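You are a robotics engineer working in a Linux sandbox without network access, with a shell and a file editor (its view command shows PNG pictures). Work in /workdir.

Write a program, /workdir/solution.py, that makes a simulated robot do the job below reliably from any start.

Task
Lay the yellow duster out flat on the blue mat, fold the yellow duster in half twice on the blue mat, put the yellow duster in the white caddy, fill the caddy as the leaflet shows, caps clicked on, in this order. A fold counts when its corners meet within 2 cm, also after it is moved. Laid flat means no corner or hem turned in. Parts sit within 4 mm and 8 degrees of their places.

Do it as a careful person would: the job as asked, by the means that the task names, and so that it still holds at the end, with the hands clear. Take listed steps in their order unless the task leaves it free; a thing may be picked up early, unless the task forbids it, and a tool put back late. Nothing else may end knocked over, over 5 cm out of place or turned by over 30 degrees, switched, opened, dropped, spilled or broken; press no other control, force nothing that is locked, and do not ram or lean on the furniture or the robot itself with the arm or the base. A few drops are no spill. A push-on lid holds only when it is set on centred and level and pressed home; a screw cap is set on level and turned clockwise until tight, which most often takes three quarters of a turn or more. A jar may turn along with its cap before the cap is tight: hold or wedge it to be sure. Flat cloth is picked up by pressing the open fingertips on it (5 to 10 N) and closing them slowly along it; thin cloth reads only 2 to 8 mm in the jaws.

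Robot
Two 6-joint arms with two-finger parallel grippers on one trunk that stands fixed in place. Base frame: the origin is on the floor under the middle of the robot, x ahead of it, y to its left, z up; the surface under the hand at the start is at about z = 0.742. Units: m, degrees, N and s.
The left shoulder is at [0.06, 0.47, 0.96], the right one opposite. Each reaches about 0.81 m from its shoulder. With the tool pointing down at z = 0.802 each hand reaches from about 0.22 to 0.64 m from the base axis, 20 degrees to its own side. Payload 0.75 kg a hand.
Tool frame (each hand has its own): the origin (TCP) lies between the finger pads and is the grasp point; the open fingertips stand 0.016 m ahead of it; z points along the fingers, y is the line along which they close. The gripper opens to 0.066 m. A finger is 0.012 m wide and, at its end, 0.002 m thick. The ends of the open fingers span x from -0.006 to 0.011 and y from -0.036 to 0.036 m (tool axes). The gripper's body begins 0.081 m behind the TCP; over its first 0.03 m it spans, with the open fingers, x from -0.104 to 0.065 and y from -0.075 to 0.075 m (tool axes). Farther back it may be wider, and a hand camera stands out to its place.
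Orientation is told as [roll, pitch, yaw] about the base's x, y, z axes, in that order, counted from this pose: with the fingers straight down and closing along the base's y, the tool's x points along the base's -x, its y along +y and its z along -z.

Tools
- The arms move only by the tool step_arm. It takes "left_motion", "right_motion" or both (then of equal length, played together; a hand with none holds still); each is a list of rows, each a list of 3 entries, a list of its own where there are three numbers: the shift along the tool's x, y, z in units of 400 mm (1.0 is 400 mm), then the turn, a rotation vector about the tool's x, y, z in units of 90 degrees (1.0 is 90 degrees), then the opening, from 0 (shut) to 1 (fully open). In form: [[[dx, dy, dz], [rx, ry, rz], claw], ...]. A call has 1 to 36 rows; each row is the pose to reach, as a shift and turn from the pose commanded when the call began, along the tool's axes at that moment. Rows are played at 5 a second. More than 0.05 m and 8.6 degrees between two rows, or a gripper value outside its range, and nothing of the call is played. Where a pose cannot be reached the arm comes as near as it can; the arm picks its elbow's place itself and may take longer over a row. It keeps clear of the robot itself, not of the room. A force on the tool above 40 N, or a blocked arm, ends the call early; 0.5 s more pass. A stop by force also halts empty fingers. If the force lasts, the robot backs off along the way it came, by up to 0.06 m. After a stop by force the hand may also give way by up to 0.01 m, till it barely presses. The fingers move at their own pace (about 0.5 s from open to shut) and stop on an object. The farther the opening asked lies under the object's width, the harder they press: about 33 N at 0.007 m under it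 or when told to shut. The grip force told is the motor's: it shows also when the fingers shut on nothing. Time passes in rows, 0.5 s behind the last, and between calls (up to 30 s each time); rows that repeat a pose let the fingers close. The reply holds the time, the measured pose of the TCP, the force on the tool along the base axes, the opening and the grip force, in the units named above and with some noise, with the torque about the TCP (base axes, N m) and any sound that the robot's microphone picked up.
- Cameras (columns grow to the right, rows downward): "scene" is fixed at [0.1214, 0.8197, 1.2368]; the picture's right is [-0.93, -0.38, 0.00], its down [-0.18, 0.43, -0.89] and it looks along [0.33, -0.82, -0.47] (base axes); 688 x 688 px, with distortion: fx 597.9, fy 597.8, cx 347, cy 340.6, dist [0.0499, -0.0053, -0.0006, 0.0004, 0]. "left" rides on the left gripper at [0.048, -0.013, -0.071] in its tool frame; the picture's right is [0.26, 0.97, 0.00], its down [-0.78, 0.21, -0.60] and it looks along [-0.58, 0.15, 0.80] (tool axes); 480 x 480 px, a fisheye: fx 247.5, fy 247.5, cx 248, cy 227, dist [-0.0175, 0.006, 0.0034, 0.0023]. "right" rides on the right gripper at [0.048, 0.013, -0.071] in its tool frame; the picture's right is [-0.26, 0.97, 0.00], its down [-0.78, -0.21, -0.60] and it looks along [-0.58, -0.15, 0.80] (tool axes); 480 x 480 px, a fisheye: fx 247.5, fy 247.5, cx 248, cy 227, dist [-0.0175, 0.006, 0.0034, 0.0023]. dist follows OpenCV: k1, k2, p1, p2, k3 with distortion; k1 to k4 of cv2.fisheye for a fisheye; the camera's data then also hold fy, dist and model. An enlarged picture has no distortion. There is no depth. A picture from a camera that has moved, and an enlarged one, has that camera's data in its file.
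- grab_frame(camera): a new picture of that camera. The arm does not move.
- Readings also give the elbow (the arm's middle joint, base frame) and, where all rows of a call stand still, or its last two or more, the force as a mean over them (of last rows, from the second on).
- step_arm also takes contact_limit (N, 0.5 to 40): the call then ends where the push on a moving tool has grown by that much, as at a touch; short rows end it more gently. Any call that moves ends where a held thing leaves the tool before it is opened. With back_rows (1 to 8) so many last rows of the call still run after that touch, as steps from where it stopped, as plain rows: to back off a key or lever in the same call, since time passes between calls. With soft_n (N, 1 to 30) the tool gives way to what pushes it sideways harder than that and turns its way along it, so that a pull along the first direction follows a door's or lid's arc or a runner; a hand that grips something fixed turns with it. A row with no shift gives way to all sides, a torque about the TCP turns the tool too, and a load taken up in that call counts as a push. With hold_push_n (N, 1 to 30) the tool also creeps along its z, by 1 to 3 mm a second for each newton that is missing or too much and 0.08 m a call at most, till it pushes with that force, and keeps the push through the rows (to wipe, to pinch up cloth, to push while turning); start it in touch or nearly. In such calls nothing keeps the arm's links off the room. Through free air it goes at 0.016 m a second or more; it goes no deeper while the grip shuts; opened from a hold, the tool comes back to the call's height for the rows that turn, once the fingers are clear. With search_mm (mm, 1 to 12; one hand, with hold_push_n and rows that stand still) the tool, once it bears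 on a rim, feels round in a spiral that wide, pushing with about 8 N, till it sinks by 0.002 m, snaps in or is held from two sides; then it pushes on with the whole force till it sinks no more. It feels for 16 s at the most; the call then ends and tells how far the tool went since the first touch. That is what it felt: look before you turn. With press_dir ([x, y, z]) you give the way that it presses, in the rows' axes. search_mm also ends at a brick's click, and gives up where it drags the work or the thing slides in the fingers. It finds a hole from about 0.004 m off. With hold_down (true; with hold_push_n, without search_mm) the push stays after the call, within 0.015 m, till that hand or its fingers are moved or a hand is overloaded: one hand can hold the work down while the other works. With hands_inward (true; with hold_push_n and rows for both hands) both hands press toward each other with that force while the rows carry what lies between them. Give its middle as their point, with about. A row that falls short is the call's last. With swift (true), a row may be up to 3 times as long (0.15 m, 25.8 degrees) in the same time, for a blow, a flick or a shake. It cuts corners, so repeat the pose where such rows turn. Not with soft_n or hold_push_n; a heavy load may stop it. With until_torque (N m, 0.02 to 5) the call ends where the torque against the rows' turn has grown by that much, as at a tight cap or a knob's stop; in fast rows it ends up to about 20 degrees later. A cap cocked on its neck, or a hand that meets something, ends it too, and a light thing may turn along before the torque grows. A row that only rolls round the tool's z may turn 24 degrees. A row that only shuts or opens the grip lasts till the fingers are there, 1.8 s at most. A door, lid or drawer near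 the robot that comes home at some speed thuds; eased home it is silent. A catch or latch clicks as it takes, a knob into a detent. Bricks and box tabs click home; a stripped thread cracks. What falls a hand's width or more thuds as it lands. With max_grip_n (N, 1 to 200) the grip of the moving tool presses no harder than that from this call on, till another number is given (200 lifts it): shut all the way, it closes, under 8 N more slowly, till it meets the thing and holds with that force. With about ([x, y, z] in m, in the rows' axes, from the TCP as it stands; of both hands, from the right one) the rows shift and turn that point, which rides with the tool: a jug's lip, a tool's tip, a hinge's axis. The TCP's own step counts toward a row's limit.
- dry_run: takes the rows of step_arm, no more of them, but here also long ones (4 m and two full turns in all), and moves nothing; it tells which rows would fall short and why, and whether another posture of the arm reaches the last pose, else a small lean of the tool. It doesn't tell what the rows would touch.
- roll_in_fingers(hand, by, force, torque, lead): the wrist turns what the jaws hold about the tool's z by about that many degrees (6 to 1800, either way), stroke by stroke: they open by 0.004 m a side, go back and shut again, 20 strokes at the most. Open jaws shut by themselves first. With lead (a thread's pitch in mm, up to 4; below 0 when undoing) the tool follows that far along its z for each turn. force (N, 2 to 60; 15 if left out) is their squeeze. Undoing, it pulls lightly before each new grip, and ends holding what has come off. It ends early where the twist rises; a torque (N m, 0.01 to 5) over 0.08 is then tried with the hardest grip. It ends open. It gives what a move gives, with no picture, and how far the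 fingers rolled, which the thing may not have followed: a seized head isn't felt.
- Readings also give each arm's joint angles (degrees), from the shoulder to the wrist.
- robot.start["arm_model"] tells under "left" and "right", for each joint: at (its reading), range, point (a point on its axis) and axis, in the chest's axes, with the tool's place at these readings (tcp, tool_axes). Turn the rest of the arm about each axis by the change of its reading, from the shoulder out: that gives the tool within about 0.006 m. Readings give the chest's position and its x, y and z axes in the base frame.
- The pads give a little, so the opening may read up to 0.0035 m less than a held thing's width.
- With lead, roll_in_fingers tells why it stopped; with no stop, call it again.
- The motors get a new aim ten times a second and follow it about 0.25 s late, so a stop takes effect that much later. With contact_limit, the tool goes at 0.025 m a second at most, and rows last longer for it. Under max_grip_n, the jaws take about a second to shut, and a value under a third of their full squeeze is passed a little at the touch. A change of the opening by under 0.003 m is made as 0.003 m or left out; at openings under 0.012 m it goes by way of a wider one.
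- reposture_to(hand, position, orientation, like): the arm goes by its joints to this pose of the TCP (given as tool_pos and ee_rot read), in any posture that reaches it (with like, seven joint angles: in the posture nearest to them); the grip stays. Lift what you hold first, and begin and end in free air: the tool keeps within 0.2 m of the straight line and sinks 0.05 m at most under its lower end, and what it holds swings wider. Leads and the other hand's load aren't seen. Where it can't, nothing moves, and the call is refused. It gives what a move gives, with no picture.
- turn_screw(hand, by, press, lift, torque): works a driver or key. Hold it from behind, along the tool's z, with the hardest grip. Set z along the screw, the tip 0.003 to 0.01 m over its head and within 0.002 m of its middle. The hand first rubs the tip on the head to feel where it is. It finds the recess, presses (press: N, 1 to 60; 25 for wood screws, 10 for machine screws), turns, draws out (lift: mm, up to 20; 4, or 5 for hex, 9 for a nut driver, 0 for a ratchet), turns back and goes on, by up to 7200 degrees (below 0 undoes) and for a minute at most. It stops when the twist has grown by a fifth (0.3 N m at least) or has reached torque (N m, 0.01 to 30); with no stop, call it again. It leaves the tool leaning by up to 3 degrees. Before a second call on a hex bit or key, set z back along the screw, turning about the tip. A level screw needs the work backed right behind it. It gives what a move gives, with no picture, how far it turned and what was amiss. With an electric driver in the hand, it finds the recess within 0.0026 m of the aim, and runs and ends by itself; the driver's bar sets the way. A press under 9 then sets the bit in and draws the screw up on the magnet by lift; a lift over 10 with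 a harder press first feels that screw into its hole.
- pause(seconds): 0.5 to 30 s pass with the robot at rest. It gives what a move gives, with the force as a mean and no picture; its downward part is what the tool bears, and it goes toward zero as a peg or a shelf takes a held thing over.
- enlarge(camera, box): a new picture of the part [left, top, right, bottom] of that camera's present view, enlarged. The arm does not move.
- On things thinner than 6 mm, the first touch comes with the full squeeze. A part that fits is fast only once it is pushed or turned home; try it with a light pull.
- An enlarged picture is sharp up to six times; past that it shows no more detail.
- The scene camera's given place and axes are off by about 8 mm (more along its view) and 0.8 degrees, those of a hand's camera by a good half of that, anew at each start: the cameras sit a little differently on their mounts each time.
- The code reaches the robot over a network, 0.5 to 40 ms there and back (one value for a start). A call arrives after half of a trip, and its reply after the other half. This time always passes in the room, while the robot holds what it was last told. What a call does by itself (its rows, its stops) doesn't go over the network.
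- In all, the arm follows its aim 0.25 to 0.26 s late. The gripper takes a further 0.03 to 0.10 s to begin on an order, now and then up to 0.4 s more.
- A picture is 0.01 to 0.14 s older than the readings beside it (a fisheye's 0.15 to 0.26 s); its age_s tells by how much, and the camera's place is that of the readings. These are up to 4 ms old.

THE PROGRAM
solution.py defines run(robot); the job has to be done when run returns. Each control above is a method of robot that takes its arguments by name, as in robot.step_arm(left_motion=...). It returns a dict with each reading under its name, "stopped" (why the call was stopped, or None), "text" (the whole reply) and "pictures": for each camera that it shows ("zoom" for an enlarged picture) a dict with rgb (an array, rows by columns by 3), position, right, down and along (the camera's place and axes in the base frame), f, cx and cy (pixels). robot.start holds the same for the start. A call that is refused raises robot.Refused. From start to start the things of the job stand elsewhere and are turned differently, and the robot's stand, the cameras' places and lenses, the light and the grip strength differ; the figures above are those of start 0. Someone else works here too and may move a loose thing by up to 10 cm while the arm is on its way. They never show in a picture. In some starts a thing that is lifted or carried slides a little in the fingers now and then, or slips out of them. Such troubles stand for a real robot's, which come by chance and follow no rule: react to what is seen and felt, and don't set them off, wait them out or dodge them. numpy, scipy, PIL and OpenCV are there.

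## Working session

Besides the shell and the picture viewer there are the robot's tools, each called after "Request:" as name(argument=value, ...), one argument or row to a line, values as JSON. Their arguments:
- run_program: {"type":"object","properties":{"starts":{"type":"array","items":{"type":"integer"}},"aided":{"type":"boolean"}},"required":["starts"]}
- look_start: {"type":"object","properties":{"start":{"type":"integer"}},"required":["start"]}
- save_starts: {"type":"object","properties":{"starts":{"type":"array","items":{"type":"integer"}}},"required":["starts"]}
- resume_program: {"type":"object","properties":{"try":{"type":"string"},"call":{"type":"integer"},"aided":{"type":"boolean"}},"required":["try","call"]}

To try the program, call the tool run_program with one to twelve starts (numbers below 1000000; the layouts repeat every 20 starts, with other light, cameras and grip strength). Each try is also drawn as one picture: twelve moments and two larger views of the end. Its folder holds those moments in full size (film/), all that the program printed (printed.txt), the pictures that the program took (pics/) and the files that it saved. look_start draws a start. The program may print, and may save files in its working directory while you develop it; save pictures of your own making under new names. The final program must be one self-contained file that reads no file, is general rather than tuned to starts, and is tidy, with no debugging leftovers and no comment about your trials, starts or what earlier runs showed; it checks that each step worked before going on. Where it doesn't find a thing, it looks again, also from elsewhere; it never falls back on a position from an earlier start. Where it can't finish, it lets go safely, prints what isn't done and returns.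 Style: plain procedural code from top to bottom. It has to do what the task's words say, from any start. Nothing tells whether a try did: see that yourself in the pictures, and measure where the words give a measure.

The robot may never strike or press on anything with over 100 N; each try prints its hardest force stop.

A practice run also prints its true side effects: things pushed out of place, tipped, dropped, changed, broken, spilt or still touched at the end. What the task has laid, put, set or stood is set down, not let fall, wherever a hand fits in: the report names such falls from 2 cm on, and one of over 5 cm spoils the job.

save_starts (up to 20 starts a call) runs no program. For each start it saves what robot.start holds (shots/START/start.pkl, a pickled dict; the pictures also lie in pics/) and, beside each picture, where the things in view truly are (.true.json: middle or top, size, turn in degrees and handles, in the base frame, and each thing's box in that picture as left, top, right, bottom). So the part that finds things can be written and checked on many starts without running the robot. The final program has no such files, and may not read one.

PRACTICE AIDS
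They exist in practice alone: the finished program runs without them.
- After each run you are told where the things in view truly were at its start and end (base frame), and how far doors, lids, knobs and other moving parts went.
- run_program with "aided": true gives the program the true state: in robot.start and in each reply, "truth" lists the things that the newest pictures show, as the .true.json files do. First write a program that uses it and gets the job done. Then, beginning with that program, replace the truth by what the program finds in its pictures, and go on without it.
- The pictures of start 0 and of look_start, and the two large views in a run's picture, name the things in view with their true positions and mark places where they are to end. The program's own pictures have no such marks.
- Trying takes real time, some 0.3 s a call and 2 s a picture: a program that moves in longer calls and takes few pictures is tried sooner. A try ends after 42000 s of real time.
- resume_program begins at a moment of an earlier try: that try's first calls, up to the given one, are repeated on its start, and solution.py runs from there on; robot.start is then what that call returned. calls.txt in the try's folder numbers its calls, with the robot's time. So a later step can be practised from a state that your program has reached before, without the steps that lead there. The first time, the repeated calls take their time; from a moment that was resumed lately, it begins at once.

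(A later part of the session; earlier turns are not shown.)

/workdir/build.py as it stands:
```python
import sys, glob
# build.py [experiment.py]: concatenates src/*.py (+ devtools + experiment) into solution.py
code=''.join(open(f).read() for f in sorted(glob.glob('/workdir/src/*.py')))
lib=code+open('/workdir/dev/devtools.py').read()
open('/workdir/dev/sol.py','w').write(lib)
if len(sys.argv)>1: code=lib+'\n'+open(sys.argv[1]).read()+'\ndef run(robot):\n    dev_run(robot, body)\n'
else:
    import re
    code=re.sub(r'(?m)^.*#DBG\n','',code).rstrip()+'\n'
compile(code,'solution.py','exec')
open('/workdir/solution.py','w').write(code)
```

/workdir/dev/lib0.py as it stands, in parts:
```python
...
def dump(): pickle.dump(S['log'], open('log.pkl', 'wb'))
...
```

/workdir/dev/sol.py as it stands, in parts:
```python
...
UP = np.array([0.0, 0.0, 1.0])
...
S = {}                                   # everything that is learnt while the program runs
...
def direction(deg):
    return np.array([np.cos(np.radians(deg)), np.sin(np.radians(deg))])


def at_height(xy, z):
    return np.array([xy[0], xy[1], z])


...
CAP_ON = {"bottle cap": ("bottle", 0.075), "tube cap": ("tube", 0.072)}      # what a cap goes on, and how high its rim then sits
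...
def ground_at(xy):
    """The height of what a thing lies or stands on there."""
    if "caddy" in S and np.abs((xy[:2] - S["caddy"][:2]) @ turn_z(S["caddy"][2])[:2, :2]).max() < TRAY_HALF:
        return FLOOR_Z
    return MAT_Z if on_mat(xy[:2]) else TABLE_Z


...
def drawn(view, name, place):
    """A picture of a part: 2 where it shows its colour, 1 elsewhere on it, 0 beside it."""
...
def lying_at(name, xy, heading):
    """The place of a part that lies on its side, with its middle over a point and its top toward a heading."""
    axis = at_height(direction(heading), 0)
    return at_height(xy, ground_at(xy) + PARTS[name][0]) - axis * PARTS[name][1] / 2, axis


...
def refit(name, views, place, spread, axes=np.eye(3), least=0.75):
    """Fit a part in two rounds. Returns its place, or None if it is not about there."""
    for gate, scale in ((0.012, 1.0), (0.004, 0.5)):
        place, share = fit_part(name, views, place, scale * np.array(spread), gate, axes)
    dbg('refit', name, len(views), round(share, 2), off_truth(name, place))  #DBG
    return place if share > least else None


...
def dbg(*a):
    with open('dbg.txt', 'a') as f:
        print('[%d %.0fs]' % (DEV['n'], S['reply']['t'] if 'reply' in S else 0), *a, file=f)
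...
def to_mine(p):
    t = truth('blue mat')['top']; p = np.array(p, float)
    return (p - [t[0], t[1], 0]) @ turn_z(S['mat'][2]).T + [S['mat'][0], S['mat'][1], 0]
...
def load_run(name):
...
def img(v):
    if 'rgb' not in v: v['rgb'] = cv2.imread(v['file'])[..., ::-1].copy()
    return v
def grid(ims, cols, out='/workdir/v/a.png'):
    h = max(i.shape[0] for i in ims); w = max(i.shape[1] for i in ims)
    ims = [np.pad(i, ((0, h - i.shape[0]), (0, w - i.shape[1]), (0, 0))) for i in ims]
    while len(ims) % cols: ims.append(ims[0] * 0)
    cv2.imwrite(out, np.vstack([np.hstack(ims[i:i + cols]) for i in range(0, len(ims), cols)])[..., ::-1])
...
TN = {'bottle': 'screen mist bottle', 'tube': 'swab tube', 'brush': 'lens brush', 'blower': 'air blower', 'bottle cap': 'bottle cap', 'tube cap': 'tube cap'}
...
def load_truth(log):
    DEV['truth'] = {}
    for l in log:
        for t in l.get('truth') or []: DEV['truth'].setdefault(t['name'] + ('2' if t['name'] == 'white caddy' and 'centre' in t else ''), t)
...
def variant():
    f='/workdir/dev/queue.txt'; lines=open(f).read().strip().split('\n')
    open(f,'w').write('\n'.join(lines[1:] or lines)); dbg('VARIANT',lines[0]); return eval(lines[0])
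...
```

Request:
run_program(
  starts=[5720,5721,5722,5723,5724,5725,5726,5727,5728,5729,5730,5731],
  aided=true,
)

```text
start 5720: the program ran to its end; ended at 257 s after 153 calls; force stops 0; side effects: none; picture: runs/069_start5720/film.png
truly, at the start (base frame, m): yellow duster middle [0.327, 0.369, 0.758], its own corners [[0.385, 0.414, 0.741], [0.435, 0.328, 0.741], [0.224, 0.361, 0.745], [0.305, 0.459, 0.746]], 26% lying open; blue mat top [0.466, 0.01, 0.742], turned -90.0 degrees; white caddy top [0.419, -0.325, 0.745], turned -90.0 degrees; screen mist bottle middle [0.575, 0.375, 0.79], turned 123.0 degrees; swab tube middle [0.727, 0.25, 0.781], turned -96.0 degrees; lens brush middle [0.638, 0.394, 0.783], turned -24.0 degrees; air blower middle [0.509, 0.355, 0.797], turned -179.0 degrees; bottle cap middle [0.666, 0.273, 0.755], turned -170.0 degrees; tube cap middle [0.523, 0.292, 0.747], turned -34.0 degrees; white caddy middle [0.456, -0.325, 0.755], turned -90.0 degrees
truly, at the end (base frame, m): yellow duster middle [0.327, 0.369, 0.758], its own corners [[0.385, 0.414, 0.741], [0.435, 0.328, 0.741], [0.224, 0.361, 0.745], [0.305, 0.459, 0.746]], 26% lying open; blue mat top [0.466, 0.01, 0.742], turned -90.0 degrees; white caddy top [0.419, -0.325, 0.745], turned -90.0 degrees; screen mist bottle middle [0.375, 0.118, 0.792], turned 124.0 degrees; swab tube middle [0.727, 0.25, 0.781], turned -96.0 degrees; lens brush middle [0.638, 0.394, 0.783], turned -24.0 degrees; air blower middle [0.509, 0.355, 0.797], turned -179.0 degrees; bottle cap middle [0.666, 0.273, 0.755], turned -170.0 degrees; tube cap middle [0.33, -0.132, 0.749], turned -97.0 degrees; green plug middle [0.312, -0.52, 0.745], turned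 -90.0 degrees; white caddy middle [0.456, -0.325, 0.755], turned -90.0 degrees; orange plug middle [0.314, -0.565, 0.744], turned -90.0 degrees; green lead middle [0.446, -0.521, 0.742]; orange lead middle [0.446, -0.565, 0.742]; yellow plug middle [0.314, -0.61, 0.745], turned -90.0 degrees; yellow lead middle [0.446, -0.61, 0.742]
tube cap stands true tilt 0
bottle stands true tilt 0

start 5721: the program ran to its end; ended at 282 s after 266 calls; force stops 0; side effects: none; picture: runs/069_start5721/film.png
truly, at the start (base frame, m): yellow duster middle [0.426, 0.451, 0.761], its own corners [[0.469, 0.486, 0.741], [0.521, 0.429, 0.743], [0.393, 0.472, 0.794], [0.363, 0.538, 0.742]], 19% lying open; blue mat top [0.566, 0.11, 0.742], turned -90.0 degrees; white caddy top [0.519, -0.225, 0.745], turned -90.0 degrees; screen mist bottle middle [0.572, 0.397, 0.79], turned 58.0 degrees; swab tube middle [0.649, 0.429, 0.781], turned -156.0 degrees; lens brush middle [0.647, 0.492, 0.783], turned -173.0 degrees; air blower middle [0.758, 0.528, 0.797], turned -164.0 degrees; bottle cap middle [0.671, 0.367, 0.755], turned 152.0 degrees; tube cap middle [0.742, 0.429, 0.747], turned -61.0 degrees; white caddy middle [0.556, -0.225, 0.755], turned -90.0 degrees
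truly, at the end (base frame, m): yellow duster middle [0.426, 0.451, 0.761], its own corners [[0.469, 0.486, 0.741], [0.521, 0.429, 0.743], [0.393, 0.472, 0.794], [0.363, 0.538, 0.742]], 19% lying open; blue mat top [0.566, 0.11, 0.742], turned -90.0 degrees; white caddy top [0.519, -0.225, 0.745], turned -90.0 degrees; screen mist bottle middle [0.572, 0.397, 0.79], turned 58.0 degrees; swab tube middle [0.649, 0.429, 0.781], turned -156.0 degrees; lens brush middle [0.647, 0.492, 0.783], turned -173.0 degrees; air blower middle [0.758, 0.528, 0.797], turned -164.0 degrees; bottle cap middle [0.431, 0.082, 0.757], turned 91.0 degrees; tube cap middle [0.742, 0.429, 0.747], turned -61.0 degrees; white caddy middle [0.556, -0.225, 0.755], turned -90.0 degrees; green lead middle [0.546, -0.421, 0.742]; yellow plug middle [0.414, -0.51, 0.745], turned -90.0 degrees; orange lead middle [0.546, -0.465, 0.742]; yellow lead middle [0.546, -0.51, 0.742]
bottle cap stands true tilt 0
tube stands true tilt 0

start 5722: the program ran to its end; ended at 218 s after 128 calls; force stops 0; side effects: none; picture: runs/069_start5722/film.png
truly, at the start (base frame, m): yellow duster middle [0.333, 0.437, 0.762], its own corners [[0.374, 0.48, 0.741], [0.429, 0.407, 0.744], [0.313, 0.464, 0.794], [0.295, 0.524, 0.741]], 19% lying open; blue mat top [0.466, 0.11, 0.742], turned -90.0 degrees; white caddy top [0.419, -0.225, 0.745], turned -90.0 degrees; screen mist bottle middle [0.646, 0.475, 0.79], turned 6.0 degrees; swab tube middle [0.575, 0.372, 0.781], turned 16.0 degrees; lens brush middle [0.633, 0.334, 0.783], turned 28.0 degrees; air blower middle [0.488, 0.477, 0.797], turned 88.0 degrees; bottle cap middle [0.544, 0.458, 0.755], turned -107.0 degrees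; tube cap middle [0.505, 0.374, 0.747], turned -125.0 degrees; white caddy middle [0.456, -0.225, 0.755], turned -90.0 degrees
truly, at the end (base frame, m): yellow duster middle [0.333, 0.437, 0.762], its own corners [[0.374, 0.48, 0.741], [0.429, 0.407, 0.744], [0.313, 0.464, 0.794], [0.295, 0.524, 0.741]], 19% lying open; blue mat top [0.466, 0.11, 0.742], turned -90.0 degrees; white caddy top [0.419, -0.225, 0.745], turned -90.0 degrees; screen mist bottle middle [0.646, 0.475, 0.79], turned 6.0 degrees; swab tube middle [0.575, 0.372, 0.781], turned 16.0 degrees; lens brush middle [0.49, 0.185, 0.785], turned 30.0 degrees; air blower middle [0.488, 0.477, 0.797], turned 88.0 degrees; bottle cap middle [0.326, 0.1, 0.757], turned -84.0 degrees; tube cap middle [0.505, 0.374, 0.747], turned -125.0 degrees; green plug middle [0.312, -0.42, 0.745], turned -90.0 degrees; orange plug middle [0.314, -0.465, 0.744], turned -90.0 degrees; yellow plug middle [0.314, -0.51, 0.745], turned -90.0 degrees; green lead middle [0.446, -0.421, 0.742]; orange lead middle [0.446, -0.465, 0.742]; yellow lead middle [0.446, -0.51, 0.742]; white caddy middle [0.456, -0.225, 0.755], turned -90.0 degrees
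bottle cap stands true tilt 0
brush stands true tilt 0

start 5723: the program ran to its end; ended at 191 s after 113 calls; force stops 0; side effects: none; picture: runs/069_start5723/film.png
truly, at the start (base frame, m): yellow duster middle [0.422, 0.28, 0.762], its own corners [[0.469, 0.311, 0.741], [0.525, 0.252, 0.741], [0.407, 0.3, 0.795], [0.402, 0.372, 0.741]], 20% lying open; blue mat top [0.566, -0.04, 0.742], turned -90.0 degrees; white caddy top [0.519, -0.375, 0.745], turned -90.0 degrees; screen mist bottle middle [0.756, 0.314, 0.79], turned -126.0 degrees; swab tube middle [0.642, 0.286, 0.781], turned -137.0 degrees; lens brush middle [0.555, 0.211, 0.783], turned -132.0 degrees; air blower middle [0.572, 0.415, 0.797], turned -18.0 degrees; bottle cap middle [0.634, 0.339, 0.755], turned -23.0 degrees; tube cap middle [0.559, 0.297, 0.747], turned -67.0 degrees; white caddy middle [0.556, -0.375, 0.755], turned -90.0 degrees
truly, at the end (base frame, m): yellow duster middle [0.422, 0.28, 0.762], its own corners [[0.469, 0.311, 0.741], [0.525, 0.252, 0.741], [0.407, 0.3, 0.795], [0.402, 0.372, 0.741]], 20% lying open; blue mat top [0.566, -0.04, 0.742], turned -90.0 degrees; white caddy top [0.519, -0.375, 0.745], turned -90.0 degrees; screen mist bottle middle [0.756, 0.314, 0.79], turned -126.0 degrees; swab tube middle [0.642, 0.286, 0.781], turned -137.0 degrees; lens brush middle [0.555, 0.21, 0.783], turned -131.0 degrees; air blower middle [0.564, 0.16, 0.799], turned 172.0 degrees; bottle cap middle [0.634, 0.339, 0.755], turned -23.0 degrees; tube cap middle [0.403, 0.01, 0.749], turned 117.0 degrees; green plug middle [0.412, -0.57, 0.745], turned -90.0 degrees; white caddy middle [0.556, -0.375, 0.755], turned -90.0 degrees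; orange plug middle [0.414, -0.615, 0.744], turned -90.0 degrees; yellow plug middle [0.414, -0.66, 0.745], turned -90.0 degrees; green lead middle [0.546, -0.571, 0.742]; orange lead middle [0.546, -0.615, 0.742]
tube cap stands true tilt 180
blower stands true tilt 0

start 5724: the program ran to its end; ended at 224 s after 136 calls; force stops 0; side effects: none; picture: runs/069_start5724/film.png
truly, at the start (base frame, m): yellow duster middle [0.377, 0.344, 0.763], its own corners [[0.417, 0.397, 0.741], [0.471, 0.322, 0.741], [0.352, 0.367, 0.794], [0.338, 0.429, 0.741]], 18% lying open; blue mat top [0.516, 0.01, 0.742], turned -90.0 degrees; white caddy top [0.469, -0.325, 0.745], turned -90.0 degrees; screen mist bottle middle [0.608, 0.275, 0.79], turned 16.0 degrees; swab tube middle [0.449, 0.261, 0.781], turned 13.0 degrees; lens brush middle [0.52, 0.33, 0.783], turned -29.0 degrees; air blower middle [0.712, 0.345, 0.797], turned 56.0 degrees; bottle cap middle [0.636, 0.366, 0.755], turned 69.0 degrees; tube cap middle [0.582, 0.41, 0.747], turned -145.0 degrees; white caddy middle [0.506, -0.325, 0.755], turned -90.0 degrees
truly, at the end (base frame, m): yellow duster middle [0.377, 0.344, 0.763], its own corners [[0.417, 0.397, 0.741], [0.471, 0.322, 0.741], [0.352, 0.367, 0.794], [0.338, 0.429, 0.741]], 18% lying open; blue mat top [0.516, 0.01, 0.742], turned -90.0 degrees; white caddy top [0.469, -0.325, 0.745], turned -90.0 degrees; screen mist bottle middle [0.449, 0.134, 0.792], turned -166.0 degrees; swab tube middle [0.449, 0.261, 0.781], turned 13.0 degrees; lens brush middle [0.52, 0.33, 0.783], turned -29.0 degrees; air blower middle [0.712, 0.345, 0.797], turned 56.0 degrees; bottle cap middle [0.343, -0.055, 0.757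], turned 90.0 degrees; tube cap middle [0.582, 0.41, 0.747], turned -145.0 degrees; green plug middle [0.362, -0.52, 0.745], turned -90.0 degrees; orange plug middle [0.365, -0.565, 0.744], turned -90.0 degrees; white caddy middle [0.506, -0.325, 0.755], turned -90.0 degrees; yellow plug middle [0.364, -0.61, 0.745], turned -90.0 degrees; green lead middle [0.496, -0.52, 0.742]; orange lead middle [0.496, -0.565, 0.742]; yellow lead middle [0.496, -0.61, 0.742]
bottle cap stands true tilt 0
bottle stands true tilt 0

start 5725: the program ran to its end; ended at 220 s after 136 calls; force stops 0; side effects: none; picture: runs/069_start5725/film.png
truly, at the start (base frame, m): yellow duster middle [0.328, 0.459, 0.761], its own corners [[0.379, 0.502, 0.741], [0.421, 0.413, 0.741], [0.307, 0.471, 0.794], [0.296, 0.557, 0.741]], 21% lying open; blue mat top [0.466, 0.11, 0.742], turned -90.0 degrees; white caddy top [0.419, -0.225, 0.745], turned -90.0 degrees; screen mist bottle middle [0.716, 0.378, 0.79], turned 71.0 degrees; swab tube middle [0.51, 0.458, 0.781], turned 168.0 degrees; lens brush middle [0.666, 0.54, 0.783], turned -177.0 degrees; air blower middle [0.586, 0.384, 0.797], turned 1.0 degrees; bottle cap middle [0.57, 0.474, 0.755], turned -104.0 degrees; tube cap middle [0.454, 0.386, 0.747], turned -93.0 degrees; white caddy middle [0.456, -0.225, 0.755], turned -90.0 degrees
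truly, at the end (base frame, m): yellow duster middle [0.328, 0.459, 0.761], its own corners [[0.379, 0.502, 0.741], [0.421, 0.413, 0.741], [0.307, 0.471, 0.794], [0.296, 0.557, 0.741]], 21% lying open; blue mat top [0.466, 0.11, 0.742], turned -90.0 degrees; white caddy top [0.419, -0.225, 0.745], turned -90.0 degrees; screen mist bottle middle [0.716, 0.378, 0.79], turned 71.0 degrees; swab tube middle [0.424, 0.053, 0.783], turned -35.0 degrees; lens brush middle [0.666, 0.54, 0.783], turned -177.0 degrees; air blower middle [0.586, 0.384, 0.797], turned 1.0 degrees; bottle cap middle [0.407, 0.254, 0.757], turned -90.0 degrees; tube cap middle [0.454, 0.386, 0.747], turned -93.0 degrees; green plug middle [0.312, -0.42, 0.745], turned -90.0 degrees; orange plug middle [0.315, -0.465, 0.744], turned -90.0 degrees; yellow plug middle [0.314, -0.51, 0.745], turned -90.0 degrees; green lead middle [0.446, -0.42, 0.742]; orange lead middle [0.446, -0.465, 0.742]; yellow lead middle [0.446, -0.51, 0.742]; white caddy middle [0.456, -0.225, 0.755], turned -90.0 degrees
bottle cap stands true tilt 0
tube stands true tilt 0

start 5726: the program ran to its end; ended at 195 s after 117 calls; force stops 0; side effects: none; picture: runs/069_start5726/film.png
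truly, at the start (base frame, m): yellow duster middle [0.377, 0.298, 0.763], its own corners [[0.417, 0.361, 0.741], [0.469, 0.269, 0.741], [0.351, 0.322, 0.791], [0.288, 0.343, 0.741]], 20% lying open; blue mat top [0.516, -0.04, 0.742], turned -90.0 degrees; white caddy top [0.469, -0.375, 0.745], turned -90.0 degrees; screen mist bottle middle [0.701, 0.258, 0.79], turned -175.0 degrees; swab tube middle [0.556, 0.229, 0.781], turned -33.0 degrees; lens brush middle [0.522, 0.295, 0.783], turned -158.0 degrees; air blower middle [0.624, 0.235, 0.797], turned -145.0 degrees; bottle cap middle [0.701, 0.357, 0.755], turned 58.0 degrees; tube cap middle [0.592, 0.299, 0.747], turned -160.0 degrees
truly, at the end (base frame, m): yellow duster middle [0.377, 0.298, 0.763], its own corners [[0.417, 0.361, 0.741], [0.469, 0.269, 0.741], [0.351, 0.322, 0.791], [0.288, 0.343, 0.741]], 20% lying open; blue mat top [0.516, -0.04, 0.742], turned -90.0 degrees; white caddy top [0.469, -0.375, 0.745], turned -90.0 degrees; screen mist bottle middle [0.701, 0.258, 0.79], turned -175.0 degrees; swab tube middle [0.556, 0.229, 0.781], turned -33.0 degrees; lens brush middle [0.322, -0.111, 0.785], turned -147.0 degrees; air blower middle [0.624, 0.235, 0.797], turned -145.0 degrees; bottle cap middle [0.701, 0.357, 0.755], turned 58.0 degrees; tube cap middle [0.464, 0.041, 0.749], turned -174.0 degrees; green plug middle [0.362, -0.57, 0.745], turned -90.0 degrees; white caddy middle [0.506, -0.375, 0.755], turned -90.0 degrees; orange plug middle [0.365, -0.615, 0.744], turned -90.0 degrees; green lead middle [0.496, -0.57, 0.742]; yellow plug middle [0.364, -0.66, 0.745], turned -90.0 degrees; orange lead middle [0.496, -0.615, 0.742]; yellow lead middle [0.496, -0.66, 0.742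]
tube cap stands true tilt 0
brush stands true tilt 0

start 5727: the program ran to its end; ended at 229 s after 126 calls; force stops 0; side effects: none; picture: runs/069_start5727/film.png
truly, at the start (base frame, m): yellow duster middle [0.335, 0.326, 0.76], its own corners [[0.4, 0.357, 0.741], [0.457, 0.298, 0.75], [0.268, 0.33, 0.741], [0.336, 0.38, 0.754]], 25% lying open; blue mat top [0.466, 0.01, 0.742], turned -90.0 degrees; white caddy top [0.419, -0.325, 0.745], turned -90.0 degrees; screen mist bottle middle [0.484, 0.277, 0.79], turned 171.0 degrees; swab tube middle [0.519, 0.389, 0.781], turned -162.0 degrees; lens brush middle [0.679, 0.234, 0.783], turned -170.0 degrees; air blower middle [0.573, 0.282, 0.797], turned -75.0 degrees; bottle cap middle [0.709, 0.373, 0.755], turned -32.0 degrees; tube cap middle [0.576, 0.376, 0.747], turned -62.0 degrees; white caddy middle [0.456, -0.325, 0.755], turned -90.0 degrees
truly, at the end (base frame, m): yellow duster middle [0.335, 0.326, 0.76], its own corners [[0.4, 0.357, 0.741], [0.457, 0.298, 0.75], [0.268, 0.33, 0.741], [0.336, 0.38, 0.754]], 25% lying open; blue mat top [0.466, 0.01, 0.742], turned -90.0 degrees; white caddy top [0.419, -0.325, 0.745], turned -90.0 degrees; screen mist bottle middle [0.484, 0.277, 0.79], turned 171.0 degrees; swab tube middle [0.519, 0.389, 0.781], turned -162.0 degrees; lens brush middle [0.679, 0.234, 0.783], turned -170.0 degrees; air blower middle [0.282, 0.064, 0.799], turned -85.0 degrees; bottle cap middle [0.344, -0.054, 0.757], turned -78.0 degrees; tube cap middle [0.576, 0.376, 0.747], turned -62.0 degrees; green plug middle [0.312, -0.52, 0.745], turned -90.0 degrees; white caddy middle [0.456, -0.325, 0.755], turned -90.0 degrees; orange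 plug middle [0.314, -0.565, 0.744], turned -90.0 degrees; green lead middle [0.446, -0.521, 0.742]; yellow plug middle [0.314, -0.61, 0.745], turned -90.0 degrees; orange lead middle [0.446, -0.565, 0.742]; yellow lead middle [0.446, -0.61, 0.742]
bottle cap stands true tilt 0
blower stands true tilt 0

start 5728: the program ran to its end; ended at 150 s after 92 calls; force stops 0; side effects: none; picture: runs/069_start5728/film.png
truly, at the start (base frame, m): yellow duster middle [0.329, 0.267, 0.76], its own corners [[0.38, 0.299, 0.741], [0.428, 0.242, 0.743], [0.284, 0.29, 0.787], [0.293, 0.365, 0.741]], 20% lying open; blue mat top [0.466, -0.09, 0.742], turned -90.0 degrees; white caddy top [0.419, -0.425, 0.745], turned -90.0 degrees; screen mist bottle middle [0.674, 0.309, 0.79], turned 121.0 degrees; swab tube middle [0.469, 0.2, 0.781], turned 88.0 degrees; lens brush middle [0.621, 0.323, 0.783], turned -102.0 degrees; air blower middle [0.605, 0.249, 0.797], turned 89.0 degrees; bottle cap middle [0.714, 0.254, 0.755], turned -151.0 degrees; tube cap middle [0.583, 0.164, 0.747], turned -101.0 degrees; white caddy middle [0.456, -0.425, 0.755], turned -90.0 degrees
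truly, at the end (base frame, m): yellow duster middle [0.329, 0.267, 0.76], its own corners [[0.38, 0.299, 0.741], [0.428, 0.242, 0.743], [0.284, 0.29, 0.787], [0.293, 0.365, 0.741]], 20% lying open; blue mat top [0.466, -0.09, 0.742], turned -90.0 degrees; white caddy top [0.419, -0.425, 0.745], turned -90.0 degrees; screen mist bottle middle [0.348, -0.098, 0.792], turned 42.0 degrees; swab tube middle [0.469, 0.2, 0.781], turned 88.0 degrees; lens brush middle [0.621, 0.323, 0.783], turned -102.0 degrees; air blower middle [0.605, 0.249, 0.797], turned 89.0 degrees; bottle cap middle [0.714, 0.254, 0.755], turned -151.0 degrees; tube cap middle [0.583, 0.164, 0.747], turned -101.0 degrees; white caddy middle [0.456, -0.425, 0.755], turned -90.0 degrees; green plug middle [0.312, -0.62, 0.745], turned -90.0 degrees; green lead middle [0.446, -0.621, 0.742]; orange plug middle [0.314, -0.665, 0.744], turned -90.0 degrees; orange lead middle [0.446, -0.665, 0.742]; yellow plug middle [0.314, -0.71, 0.745], turned -90.0 degrees; yellow lead middle [0.446, -0.71, 0.742]
bottle cap stands true tilt 0
bottle stands true tilt 0

start 5729: the program ran to its end; ended at 174 s after 106 calls; force stops 0; side effects: none; picture: runs/069_start5729/film.png
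truly, at the start (base frame, m): yellow duster middle [0.384, 0.365, 0.762], its own corners [[0.45, 0.443, 0.742], [0.481, 0.326, 0.741], [0.329, 0.384, 0.778], [0.327, 0.454, 0.741]], 21% lying open; blue mat top [0.516, 0.01, 0.742], turned -90.0 degrees; white caddy top [0.469, -0.325, 0.745], turned -90.0 degrees; screen mist bottle middle [0.621, 0.29, 0.79], turned 157.0 degrees; swab tube middle [0.716, 0.288, 0.781], turned 123.0 degrees; lens brush middle [0.511, 0.352, 0.783], turned 109.0 degrees; air blower middle [0.696, 0.416, 0.797], turned 129.0 degrees; bottle cap middle [0.605, 0.409, 0.755], turned 113.0 degrees; tube cap middle [0.543, 0.305, 0.747], turned -71.0 degrees; white caddy middle [0.506, -0.325, 0.755], turned -90.0 degrees
truly, at the end (base frame, m): yellow duster middle [0.384, 0.365, 0.762], its own corners [[0.45, 0.443, 0.742], [0.481, 0.326, 0.741], [0.329, 0.384, 0.778], [0.327, 0.454, 0.741]], 21% lying open; blue mat top [0.516, 0.01, 0.742], turned -90.0 degrees; white caddy top [0.469, -0.325, 0.745], turned -90.0 degrees; screen mist bottle middle [0.621, 0.29, 0.79], turned 157.0 degrees; swab tube middle [0.463, 0.204, 0.783], turned 137.0 degrees; lens brush middle [0.511, 0.352, 0.783], turned 109.0 degrees; air blower middle [0.696, 0.416, 0.797], turned 129.0 degrees; bottle cap middle [0.605, 0.409, 0.755], turned 113.0 degrees; tube cap middle [0.405, -0.063, 0.749], turned 171.0 degrees; green plug middle [0.362, -0.52, 0.745], turned -90.0 degrees; orange plug middle [0.364, -0.565, 0.744], turned -90.0 degrees; white caddy middle [0.506, -0.325, 0.755], turned -90.0 degrees; green lead middle [0.496, -0.521, 0.742]; yellow plug middle [0.364, -0.61, 0.745], turned -90.0 degrees; orange lead middle [0.496,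 -0.565, 0.742]; yellow lead middle [0.496, -0.61, 0.742]
tube cap stands true tilt 0
tube stands true tilt 0

start 5730: the program ran to its end; ended at 256 s after 151 calls; force stops 0; side effects: none; picture: runs/069_start5730/film.png
truly, at the start (base frame, m): yellow duster middle [0.339, 0.316, 0.761], its own corners [[0.393, 0.376, 0.741], [0.432, 0.293, 0.742], [0.309, 0.338, 0.79], [0.257, 0.388, 0.741]], 19% lying open; blue mat top [0.466, 0.01, 0.742], turned -90.0 degrees; white caddy top [0.419, -0.325, 0.745], turned -90.0 degrees; screen mist bottle middle [0.544, 0.328, 0.79], turned 39.0 degrees; swab tube middle [0.539, 0.439, 0.781], turned -131.0 degrees; lens brush middle [0.731, 0.357, 0.783], turned 142.0 degrees; air blower middle [0.645, 0.289, 0.797], turned -89.0 degrees; bottle cap middle [0.459, 0.354, 0.755], turned 55.0 degrees; tube cap middle [0.663, 0.444, 0.747], turned -121.0 degrees; white caddy middle [0.456, -0.325, 0.755], turned -90.0 degrees
truly, at the end (base frame, m): yellow duster middle [0.339, 0.316, 0.761], its own corners [[0.393, 0.376, 0.741], [0.432, 0.293, 0.742], [0.309, 0.338, 0.79], [0.257, 0.388, 0.741]], 19% lying open; blue mat top [0.466, 0.01, 0.742], turned -90.0 degrees; white caddy top [0.419, -0.325, 0.745], turned -90.0 degrees; screen mist bottle middle [0.544, 0.328, 0.79], turned 39.0 degrees; swab tube middle [0.539, 0.439, 0.781], turned -131.0 degrees; lens brush middle [0.327, -0.095, 0.785], turned 41.0 degrees; air blower middle [0.645, 0.289, 0.797], turned -89.0 degrees; bottle cap middle [0.344, 0.107, 0.757], turned 100.0 degrees; tube cap middle [0.663, 0.444, 0.747], turned -121.0 degrees; green plug middle [0.312, -0.52, 0.745], turned -90.0 degrees; white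 caddy middle [0.456, -0.325, 0.755], turned -90.0 degrees; orange plug middle [0.315, -0.565, 0.744], turned -90.0 degrees; green lead middle [0.446, -0.52, 0.742]; orange lead middle [0.446, -0.565, 0.742]; yellow plug middle [0.314, -0.61, 0.745], turned -90.0 degrees; yellow lead middle [0.446, -0.61, 0.742]
bottle cap stands true tilt 0
brush stands true tilt 0

start 5731: the program ran to its end; ended at 234 s after 141 calls; force stops 0; side effects: none; picture: runs/069_start5731/film.png
truly, at the start (base frame, m): yellow duster middle [0.325, 0.344, 0.763], its own corners [[0.372, 0.376, 0.741], [0.424, 0.306, 0.741], [0.303, 0.36, 0.794], [0.317, 0.434, 0.741]], 19% lying open; blue mat top [0.466, 0.01, 0.742], turned -90.0 degrees; white caddy top [0.419, -0.325, 0.745], turned -90.0 degrees; screen mist bottle middle [0.463, 0.29, 0.79], turned 123.0 degrees; swab tube middle [0.701, 0.358, 0.781], turned -54.0 degrees; lens brush middle [0.715, 0.269, 0.783], turned -92.0 degrees; air blower middle [0.58, 0.289, 0.797], turned -60.0 degrees; bottle cap middle [0.376, 0.449, 0.755], turned 59.0 degrees; tube cap middle [0.518, 0.386, 0.747], turned 56.0 degrees
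truly, at the end (base frame, m): yellow duster middle [0.325, 0.344, 0.763], its own corners [[0.372, 0.376, 0.741], [0.424, 0.306, 0.741], [0.303, 0.36, 0.794], [0.317, 0.434, 0.741]], 19% lying open; blue mat top [0.466, 0.01, 0.742], turned -90.0 degrees; white caddy top [0.419, -0.325, 0.745], turned -90.0 degrees; screen mist bottle middle [0.463, 0.29, 0.79], turned 123.0 degrees; swab tube middle [0.701, 0.358, 0.781], turned -54.0 degrees; lens brush middle [0.715, 0.269, 0.783], turned -92.0 degrees; air blower middle [0.531, 0.16, 0.799], turned 55.0 degrees; bottle cap middle [0.329, -0.165, 0.757], turned -38.0 degrees; tube cap middle [0.518, 0.386, 0.747], turned 56.0 degrees; green plug middle [0.312, -0.52, 0.745], turned -90.0 degrees; white caddy middle [0.456, -0.325, 0.755], turned -90.0 degrees; orange plug middle [0.315, -0.565, 0.744], turned -90.0 degrees; green lead middle [0.446, -0.52, 0.742]; orange lead middle [0.446, -0.565, 0.742]; yellow plug middle [0.314, -0.61, 0.745], turned -90.0 degrees; yellow lead middle [0.446, -0.61, 0.742]
bottle cap stands true tilt 0
blower stands true tilt 0
```

```bash
cd /workdir && cp dev/final_069a.py solution.py && for d in runs/069_*; do echo "== $d"; grep -E "DROPPED|no plan|no topple|LIES|RIGHTING|EXAMINE|STOP|SOUND|Traceback|wall" $d/dbg.txt | sed -E 's/np\.float64\(([-0-9.]+)\)/\1/g; s/array//g; s/\(\(\[.*//; s/ +/ /g' | python3 -c "
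import sys,re,ast
for l in sys.stdin:
    l=l.rstrip()
    m=re.match(r'(.*EXAMINE [a-z ]+)(\[.*\])',l)
    if m:
        L=sorted(ast.literal_eval(m.group(2)),key=lambda x:-x[0]); o=[]
        for s,a in L:
            if not any(a==b or (a!='up' and b!='up' and abs((a-b+180)%360-180)<15) for _,b in o): o.append((s,a))
        l=m.group(1)+' '.join('%s:%.2f'%(a,s) for s,a in o[:3])
    if 'RIGHTING' in l: l=l.split('(')[0]
    if 'LIES' in l: l=l.split('MINE')[0]
    print(l[:130].replace('EXAMINE','EX'))
"; done
```

```text
== runs/069_start5720
[45 62s] DROPPED tube cap [ 0.5035 -0.002 ] 43
[55 77s] EX tube cap 45:1.02 -134:0.90 134:0.82
[55 77s] LIES tube cap TRUE [ 0.523 -0.005 0.756] tilt 90 yaw -44.0 
[55 77s] RIGHTING tube cap right [ 45.466 115. 0.011]
[77 118s] EX tube cap -76:1.02 105:0.90 53:0.73
[77 118s] LIES tube cap TRUE [ 0.33 -0.133 0.756] tilt 90 yaw -164.0 
[77 118s] RIGHTING tube cap right [104.494 -55. 0.011]
[100 159s] EX tube cap up:1.04 52:0.76 141:0.76
[110 181s] DROPPED bottle [0.3252 0.0902] 27
[120 195s] EX bottle 23:0.70 -157:0.68 43:0.47
[120 195s] LIES bottle TRUE [0.379 0.112 0.758] tilt 90 yaw 113.0 
[120 195s] RIGHTING bottle left [22.617 45. 0.011]
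[142 237s] EX bottle up:0.61
[152 252s] EX bottle cap up:1.04 115:0.79 -156:0.77
[153 258s] wall 672
== runs/069_start5721
[45 59s] DROPPED bottle cap [0.4562 0.1347] -89
[55 73s] EX bottle cap -84:1.04 96:0.94 up:0.79
[55 73s] LIES bottle cap TRUE [0.463 0.113 0.756] tilt 90 yaw 5.0 
[55 73s] RIGHTING bottle cap right [105.741 -40. 0.011]
[103 135s] EX bottle cap up:1.09 -174:0.81 95:0.79
[184 204s] EX tube 
[221 238s] EX tube up:0.80
[258 272s] EX tube cap up:1.04 -81:0.72 98:0.71
[266 282s] wall 678
== runs/069_start5722
[45 63s] DROPPED bottle cap [0.3558 0.033 ] 46
[55 77s] EX bottle cap 44:1.00 -135:0.89 -151:0.83
[55 77s] LIES bottle cap TRUE [0.328 0.093 0.756] tilt 90 yaw -46.0 
[55 77s] RIGHTING bottle cap left [224.187 -40. 0.011]
[77 118s] EX bottle cap up:1.07 177:0.80 86:0.79
[87 141s] DROPPED brush [0.4478 0.1513] 28
[97 156s] EX brush 26:0.69 -153:0.49 up:0.34
[97 156s] LIES brush TRUE [0.49 0.173 0.752] tilt 89 yaw 75.0 
[97 156s] RIGHTING brush left [26.485 65. 0.011]
[117 195s] EX brush up:0.64
[127 212s] EX tube cap up:0.92 78:0.76 -100:0.76
[128 218s] wall 556
== runs/069_start5723
[49 71s] DROPPED tube cap [0.4176 0.0391] -154
[59 86s] EX tube cap up:0.94 41:0.77 -140:0.77
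[69 110s] DROPPED blower [0.5664 0.0666] 56
[79 124s] EX blower 68:0.75 41:0.64 -140:0.58
[79 124s] LIES blower TRUE [0.556 0.155 0.764] tilt 89 yaw 160.0 
[79 124s] RIGHTING blower left [67.605 75. 0.011]
[102 169s] EX blower up:0.79 102:0.51 -81:0.46
[112 185s] EX bottle cap up:1.01 128:0.73 -146:0.73
[113 191s] wall 498
== runs/069_start5724
[50 71s] DROPPED bottle cap [0.4363 0.0316] -134
[60 85s] EX bottle cap -133:1.06 47:0.95 -157:0.81
[60 85s] LIES bottle cap TRUE [ 0.459 -0.018 0.756] tilt 90 yaw 136.0 
[60 85s] RIGHTING bottle cap right [ 46.758 -55. 0.011]
[83 128s] EX bottle cap up:1.09 171:0.80 80:0.78
[93 150s] DROPPED bottle [0.4351 0.0623] 50
[103 164s] EX bottle 52:0.77 -128:0.71 -10:0.27
[103 164s] LIES bottle TRUE [0.447 0.133 0.758] tilt 90 yaw 141.0 
[103 164s] RIGHTING bottle left [231.616 -60. 0.011]
[125 201s] EX bottle up:0.67
[135 218s] EX tube cap up:1.06 88:0.77 -92:0.77
[136 224s] wall 565
== runs/069_start5725
[43 60s] DROPPED bottle cap [0.3885 0.2463] -8
[62 79s] EX bottle cap -5:1.05 175:0.93 up:0.71
[62 79s] LIES bottle cap TRUE [0.409 0.249 0.756] tilt 90 yaw -95.0 
[62 79s] RIGHTING bottle cap left [-4.938 45. 0.011]
[85 120s] EX bottle cap up:1.08 110:0.81 -159:0.79
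[93 141s] DROPPED tube [0.3587 0.0653] 28
[103 156s] EX tube 23:0.85 -157:0.76
[103 156s] LIES tube TRUE [0.422 0.047 0.755] tilt 90 yaw -67.0 
[103 156s] RIGHTING tube left [22.818 75. 0.011]
[125 197s] EX tube up:0.87
[135 214s] EX tube cap up:1.05 85:0.77 -93:0.76
[136 220s] wall 566
== runs/069_start5726
[54 77s] no topple pose
[57 82s] DROPPED tube cap [0.4659 0.0433] -159
[67 96s] EX tube cap up:1.01 51:0.77 -129:0.77
[75 118s] DROPPED brush [ 0.3781 -0.1062] -167
[85 132s] EX brush -175:0.71 5:0.55 up:0.34
[85 132s] LIES brush TRUE [ 0.325 -0.105 0.751] tilt 90 yaw -86.0 
[85 132s] RIGHTING brush right [ 4.75 -50. 0.011]
[106 172s] EX brush up:0.57
[116 189s] EX bottle cap up:1.04 -135:0.76 45:0.74
[117 195s] wall 502
== runs/069_start5727
[44 66s] DROPPED bottle cap [ 0.326 -0.055] 19
[54 81s] EX bottle cap 24:1.02 -156:0.90 up:0.70
[54 81s] LIES bottle cap TRUE [ 0.349 -0.048 0.756] tilt 90 yaw -66.0 
[54 81s] RIGHTING bottle cap left [ 3.997 50. 0.011]
[77 127s] EX bottle cap up:1.07 78:0.80 168:0.78
[85 148s] DROPPED blower [0.3564 0.1258] -135
[95 162s] EX blower -144:0.71 -106:0.67 48:0.66
[95 162s] LIES blower TRUE [0.291 0.071 0.764] tilt 89 yaw -52.0 
[95 162s] RIGHTING blower left [ 36.164 -60. 0.011]
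[115 205s] EX blower up:0.85 175:0.48 74:0.45
[125 223s] EX tube cap up:1.02 85:0.76 -96:0.76
[126 229s] wall 594
== runs/069_start5728
[34 41s] no plan bottle cap
[48 71s] DROPPED bottle [ 0.4071 -0.0666] -164
[58 85s] EX bottle -163:0.68 17:0.60
[58 85s] LIES bottle TRUE [ 0.348 -0.093 0.758] tilt 90 yaw 107.0 
[58 85s] RIGHTING bottle right [ 16.948 -55. 0.011]
[81 127s] EX bottle up:0.72 -15:0.40
[91 144s] EX tube cap up:1.07 61:0.78 -116:0.78
[92 150s] wall 399
== runs/069_start5729
[42 54s] no topple pose
[45 58s] DROPPED tube cap [ 0.4017 -0.0663] -20
[55 72s] EX tube cap up:1.06 40:0.78 -140:0.78
[65 95s] DROPPED tube [0.4612 0.1154] 36
[75 109s] EX tube 37:0.88 -143:0.84
[75 109s] LIES tube TRUE [0.462 0.196 0.755] tilt 90 yaw 127.0 
[75 109s] RIGHTING tube left [36.824 80. 0.011]
[95 151s] EX tube up:0.87
[105 168s] EX bottle cap up:1.04 138:0.75 -139:0.75
[106 174s] wall 446
== runs/069_start5730
[45 60s] DROPPED bottle cap [0.3268 0.1127] -6
[55 75s] EX bottle cap -10:0.99 170:0.91 up:0.77
[55 75s] LIES bottle cap TRUE [0.346 0.102 0.756] tilt 90 yaw 81.0 
[55 75s] RIGHTING bottle cap left [-9.793 55. 0.011]
[78 119s] EX bottle cap up:1.07 179:0.79 88:0.78
[86 142s] DROPPED brush [0.5341 0.0229] 40
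[96 155s] EX brush 26:0.76 -154:0.54
[96 155s] LIES brush TRUE [0.609 0.001 0.752] tilt 89 yaw 118.0 
[96 155s] RIGHTING brush right [ 25.858 140. 0.011]
[118 193s] EX brush -64:0.75 up:0.24
[118 193s] LIES brush TRUE [ 0.329 -0.1 0.752] tilt 89 yaw 27.0 
[118 193s] RIGHTING brush right [115.973 -55. 0.011]
[140 234s] EX brush up:0.59
[150 250s] EX tube cap up:1.04 -85:0.75 89:0.74
[151 256s] wall 642
== runs/069_start5731
[56 81s] DROPPED bottle cap [0.5348 0.0876] -129
[66 95s] EX bottle cap -141:1.04 39:0.93 up:0.72
[66 95s] LIES bottle cap TRUE [0.511 0.068 0.756] tilt 90 yaw -51.0 
[66 95s] RIGHTING bottle cap right [ 39.106 -40. 0.011]
[90 138s] EX bottle cap up:1.09 -179:0.81 -89:0.79
[98 157s] DROPPED blower [0.5662 0.0583] 73
[108 170s] EX blower 65:0.85 -123:0.70 85:0.69
[108 170s] LIES blower TRUE [0.534 0.157 0.764] tilt 89 yaw 152.0 
[108 170s] RIGHTING blower left [245.049 -40. 0.011]
[130 211s] EX blower up:0.86 101:0.48 -157:0.47
[140 229s] EX tube cap up:1.04 -2:0.78 84:0.78
[141 234s] wall 597
```

```bash
cd /workdir && python3 - <<'E'
import sys; sys.path.insert(0,'dev')
import sol; from sol import *
log,vs=load_run('069_start5721')
for e in log[55:82]+log[103:128]:
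    print(e['n'],round(e['t']),e['call'],[k[0] for k in e['kw'] if 'motion' in k],np.round(e['right_joint angles']).astype(int).tolist(),np.round(e['right_force']).astype(int).tolist(),e['stopped'] or '', 'short' in e['text'])
print(log[64]['text'][:600])
E
sed -n 257,320p solution.py; grep -v refit runs/069_start5721/dbg.txt | sed -n 8,40p | cut -c1-170
```

```text
56 84 step_arm ['r', 'l'] [45, 59, 0, 58, 58, 38, -93] [-6, -5, 3]  False
def lose_track(hand, opening=None):
    """After a move that the robot ended or steered by itself, go on from where the hand is."""
    S["aim"][hand] = (*pose(hand), S["aim"][hand][2] if opening is None else opening)
    S["lead"][hand] = np.zeros(6)
    S["command"][hand] = command_for(hand, S["joints"][hand])
    S["adrift"].add(hand)


def find_track(hand):
    """In free air, command a pose outright, so that the commanded pose is known again and the wrist is not flipped."""
    q = inverse(hand, *read_pose(hand))
    p, R = command_for(hand, q)
    try:
        reply = S["robot"].reposture_to(hand=hand, position=p.tolist(), like=np.insert(np.degrees(q), 2, 0).tolist(),
                                        orientation=Rotation.from_matrix(R @ DOWN).as_euler("xyz", degrees=True).tolist())
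    except S["robot"].Refused:
        return
    take_readings(reply)
    S["command"][hand] = (p, R)
    S["adrift"].discard(hand)


def send(rows, **options):
    """Play commanded poses (position, axes, opening), as many for each hand. Returns why it stopped, or None."""
    count = len(next(iter(rows.values())))
    size = int(np.ceil(count / np.ceil(count / 36)))
    for first in range(0, count, size):
        motions = {}
        for hand, poses in rows.items():
            p0, R0 = S["command"][hand]
            motions[hand + "_motion"] = [
                [(R0.T @ (p - p0) / 0.4).tolist(), (rotlog(R0.T @ R) / (np.pi / 2)).tolist(),
                 float(np.clip(opening / JAW, 0, 1))] for p, R, opening in poses[first:first + size]]
        reply = S["robot"].step_arm(**motions, **options)
        take_readings(reply)
        stopped = reply["stopped"] or ("out of reach" if "out of reach" in reply["text"] else None)
        for hand, poses in rows.items():
            S["command"][hand] = poses[first:first + size][-1][:2]
            if stopped:
                lose_track(hand, poses[first:first + size][-1][2])
        if reply["stopped"] and len(rows) == 1:
            lose_track(OTHER[next(iter(rows))])       # a stop also resets the command of the hand that holds still
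        if stopped:
            return stopped
    return None


def follow(paths, hold=0, **options):
    """Move through true poses, one a row, and then rest for hold rows."""
    rows = {}
    for hand, path in paths.items():
        before = inverse(hand, *S["aim"][hand][:2], S["joints"][hand])
        rows[hand] = []
        for p, R, opening in path:
            q = inverse(hand, p, R, before)
            lead = S["lead"][hand]
            extra = (lead - np.clip(lead, -1, 1)) * np.exp(-np.abs(q - before).max() / np.radians(12))
            S["lead"][hand] = np.clip(lead + (q - before) / np.radians(0.12), np.minimum(extra, 0) - 1, np.maximum(extra, 0) + 1)
            rows[hand].append((*command_for(hand, q - S["offset"][hand]), opening))
            before = q
        S["aim"][hand] = path[-1]
    rows = split_long_rows(rows)
    return send({hand: r + [r[-1]] * hold for hand, r in rows.items()}, **options)

[34 38s] CHECKPOINT found 34
[41 48s] gripped bottle cap [50.652 30.     0.009] 0.0256 12.6 [ 1.  -1.4  3.3]
[41 48s] carry [[0.669, 0.368, 0.014], [0.506, 0.184, 0.014], [0.506, 0.184, 0.016], [0.456, 0.134, 0.016]]
[45 59s] DROPPED bottle cap [0.4562 0.1347] -89
[51 67s] located bottle cap [(0.92, 'err [0.2, 0.5, 1.0] tilt 0.0/90'), (0.0, 'err [167.8, 324.2, -1.0] tilt 0.0/90')]
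[55 73s] EXAMINE bottle cap [(np.float64(0.79), 'up'), (np.float64(0.66), -2), (np.float64(0.94), 96), (np.float64(0.94), 96), (np.float64(0.64), 178), (np.float64(1.04),
[55 73s] LIES bottle cap TRUE [0.463 0.113 0.756] tilt 90 yaw 5.0 MINE (array([0.464, 0.113, 0.755]), -84)
[55 73s] RIGHTING bottle cap right [105.741 -40.      0.011] (array([0.4314, 0.0841, 0.742 ]), array([0., 0., 1.])) -164.25948943202687
[62 90s] gripped bottle cap [105.741 -40.      0.011] 0.0259 15.2 [ 0.2 -0.4 -0.4]
[64 96s] held bottle cap 0 [0.5, -0.1, 1.7] [-1.3, 0.6, -1.0] 0.0259
[97 126s] located bottle cap [(0.92, 'err [-0.1, -2.2, 0.0] tilt 0.0/0')]
[103 135s] EXAMINE bottle cap [(np.float64(1.09), 'up'), (np.float64(0.78), 7), (np.float64(0.79), 95), (np.float64(0.81), -174), (np.float64(0.81), -175), (np.float64(0.
[103 135s] RESULT bottle cap TRUE [0.431 0.085 0.757] tilt 0 yaw 91.0 MINE (array([0.432, 0.086, 0.757]), 'up')
[178 193s] located tube [(0.1, 'err [1.0, 1.7, 0.0] tilt 0.0/0'), (-0.62, 'err [-36.9, -24.1, 0.0] tilt 0.0/0'), (-0.65, 'err [52.1, 31.4, 0.0] tilt 0.0/0')]
[184 204s] EXAMINE tube []
[215 229s] located tube [(0.78, 'err [-0.4, -1.6, 0.0] tilt 0.0/0')]
[221 238s] EXAMINE tube [(np.float64(0.8), 'up')]
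[221 238s] RESULT tube TRUE [0.648 0.433 0.781] tilt 0 yaw -156.0 MINE (array([0.649, 0.432, 0.781]), 'up')
[252 264s] located tube cap [(0.94, 'err [-0.4, -0.5, 0.6] tilt 0.0/0'), (0.13, 'err [-66.0, -925.8, 0.6] tilt 0.0/0'), (0.0, 'err [-51.1, -49.7, 0.6] tilt 0.0/0')]
[258 272s] EXAMINE tube cap [(np.float64(1.04), 'up'), (np.float64(0.7), -27), (np.float64(0.71), 98), (np.float64(0.71), 136), (np.float64(0.69), 167), (np.float64(0.72)
[258 272s] UPRIGHT tube cap TRUE [0.741 0.434 0.747] tilt 0 yaw -61.0 MINE (array([0.74 , 0.433, 0.746]), 'up')
[266 282s] wall 678Traceback (most recent call last):
  File "<stdin>", line 5, in <module>
KeyError: 't'
```

```bash
cd /workdir && python3 build.py >/dev/null && cp dev/final_069a.py solution.py && cat > dev/ex_data.py <<'E'
import sys,glob,re,pickle; sys.path.insert(0,'/workdir/dev')
import sol; from sol import *
sol.dbg=lambda *a:None
cases=[]
for d in sorted(glob.glob('runs/069_*'))[int(sys.argv[1])::2]:
    log,vs=load_run(d[5:]); load_truth(log); parts=dict(S['parts'])
    for l in open(d+'/dbg.txt'):
        m=re.match(r'\[(\d+) .*EXAMINE ([a-z ]+) \[',l)
        if not m or m.group(2) in CAP_ON: continue
        n,name=int(m.group(1)),m.group(2); two=[img(v) for v in vs if v['n']<=n][-2:]
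        t=[t for t in two[-1]['truth'] if t['name']==TN[name]]
        if not t: continue
        t=t[0]; c=to_mine(t['centre']); S['parts']={k:p for k,p in parts.items() if k!=name and k not in CAP_ON}
        if t.get('tilt',0)>45:
            a=int(max(eval(l[l.index('[(np'):]),key=lambda x:x[0])[1]); true=lying_at(name,c[:2],a)
            off={'bottle':0.026,'tube':0,'brush':0.041,'blower':0.015}[name]
            flip=lying_at(name,c[:2]-off*direction(a),a+180)
        else: true=(at_height(c[:2],ground_at(c)),UP); flip=None
        ps=[p and refit(name,two,p,(0.008,0.008,0.0005,0,0,20),least=0) for p in (true,flip)]
        cases.append((d[-4:],name,[{k:x for k,x in v.items() if k!='truth'} for v in two],ps,S['parts']))
pickle.dump(cases,open('dev/ex_cases%s.pkl'%sys.argv[1],'wb'))
E
python3 dev/ex_data.py 0 & python3 dev/ex_data.py 1; wait; python3 - <<'E'
import sys,pickle; sys.path.insert(0,'/workdir/dev')
import sol; from sol import *
load_run('069_start5720'); del S['caddy']
cases=pickle.load(open('dev/ex_cases0.pkl','rb'))+pickle.load(open('dev/ex_cases1.pkl','rb'))
ims=[]
for s,name,views,ps,parts in sorted(cases,key=lambda c:c[1]):
    if ps[1] is None or len([1 for i in ims if i[0]==name])>=3 or name=='brush': continue
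    im=views[0]['rgb'].copy()
    for p,col in zip(ps,((0,255,0),(255,0,255))):
        cv2.drawContours(im,cv2.findContours((drawn(views[0],name,p)==2).astype(np.uint8),cv2.RETR_LIST,cv2.CHAIN_APPROX_NONE)[0],-1,col,1)
    ims.append((name,cv2.resize(im,(360,360))))
grid([i[1] for i in ims],4)
E
```

```text
(no output)
```

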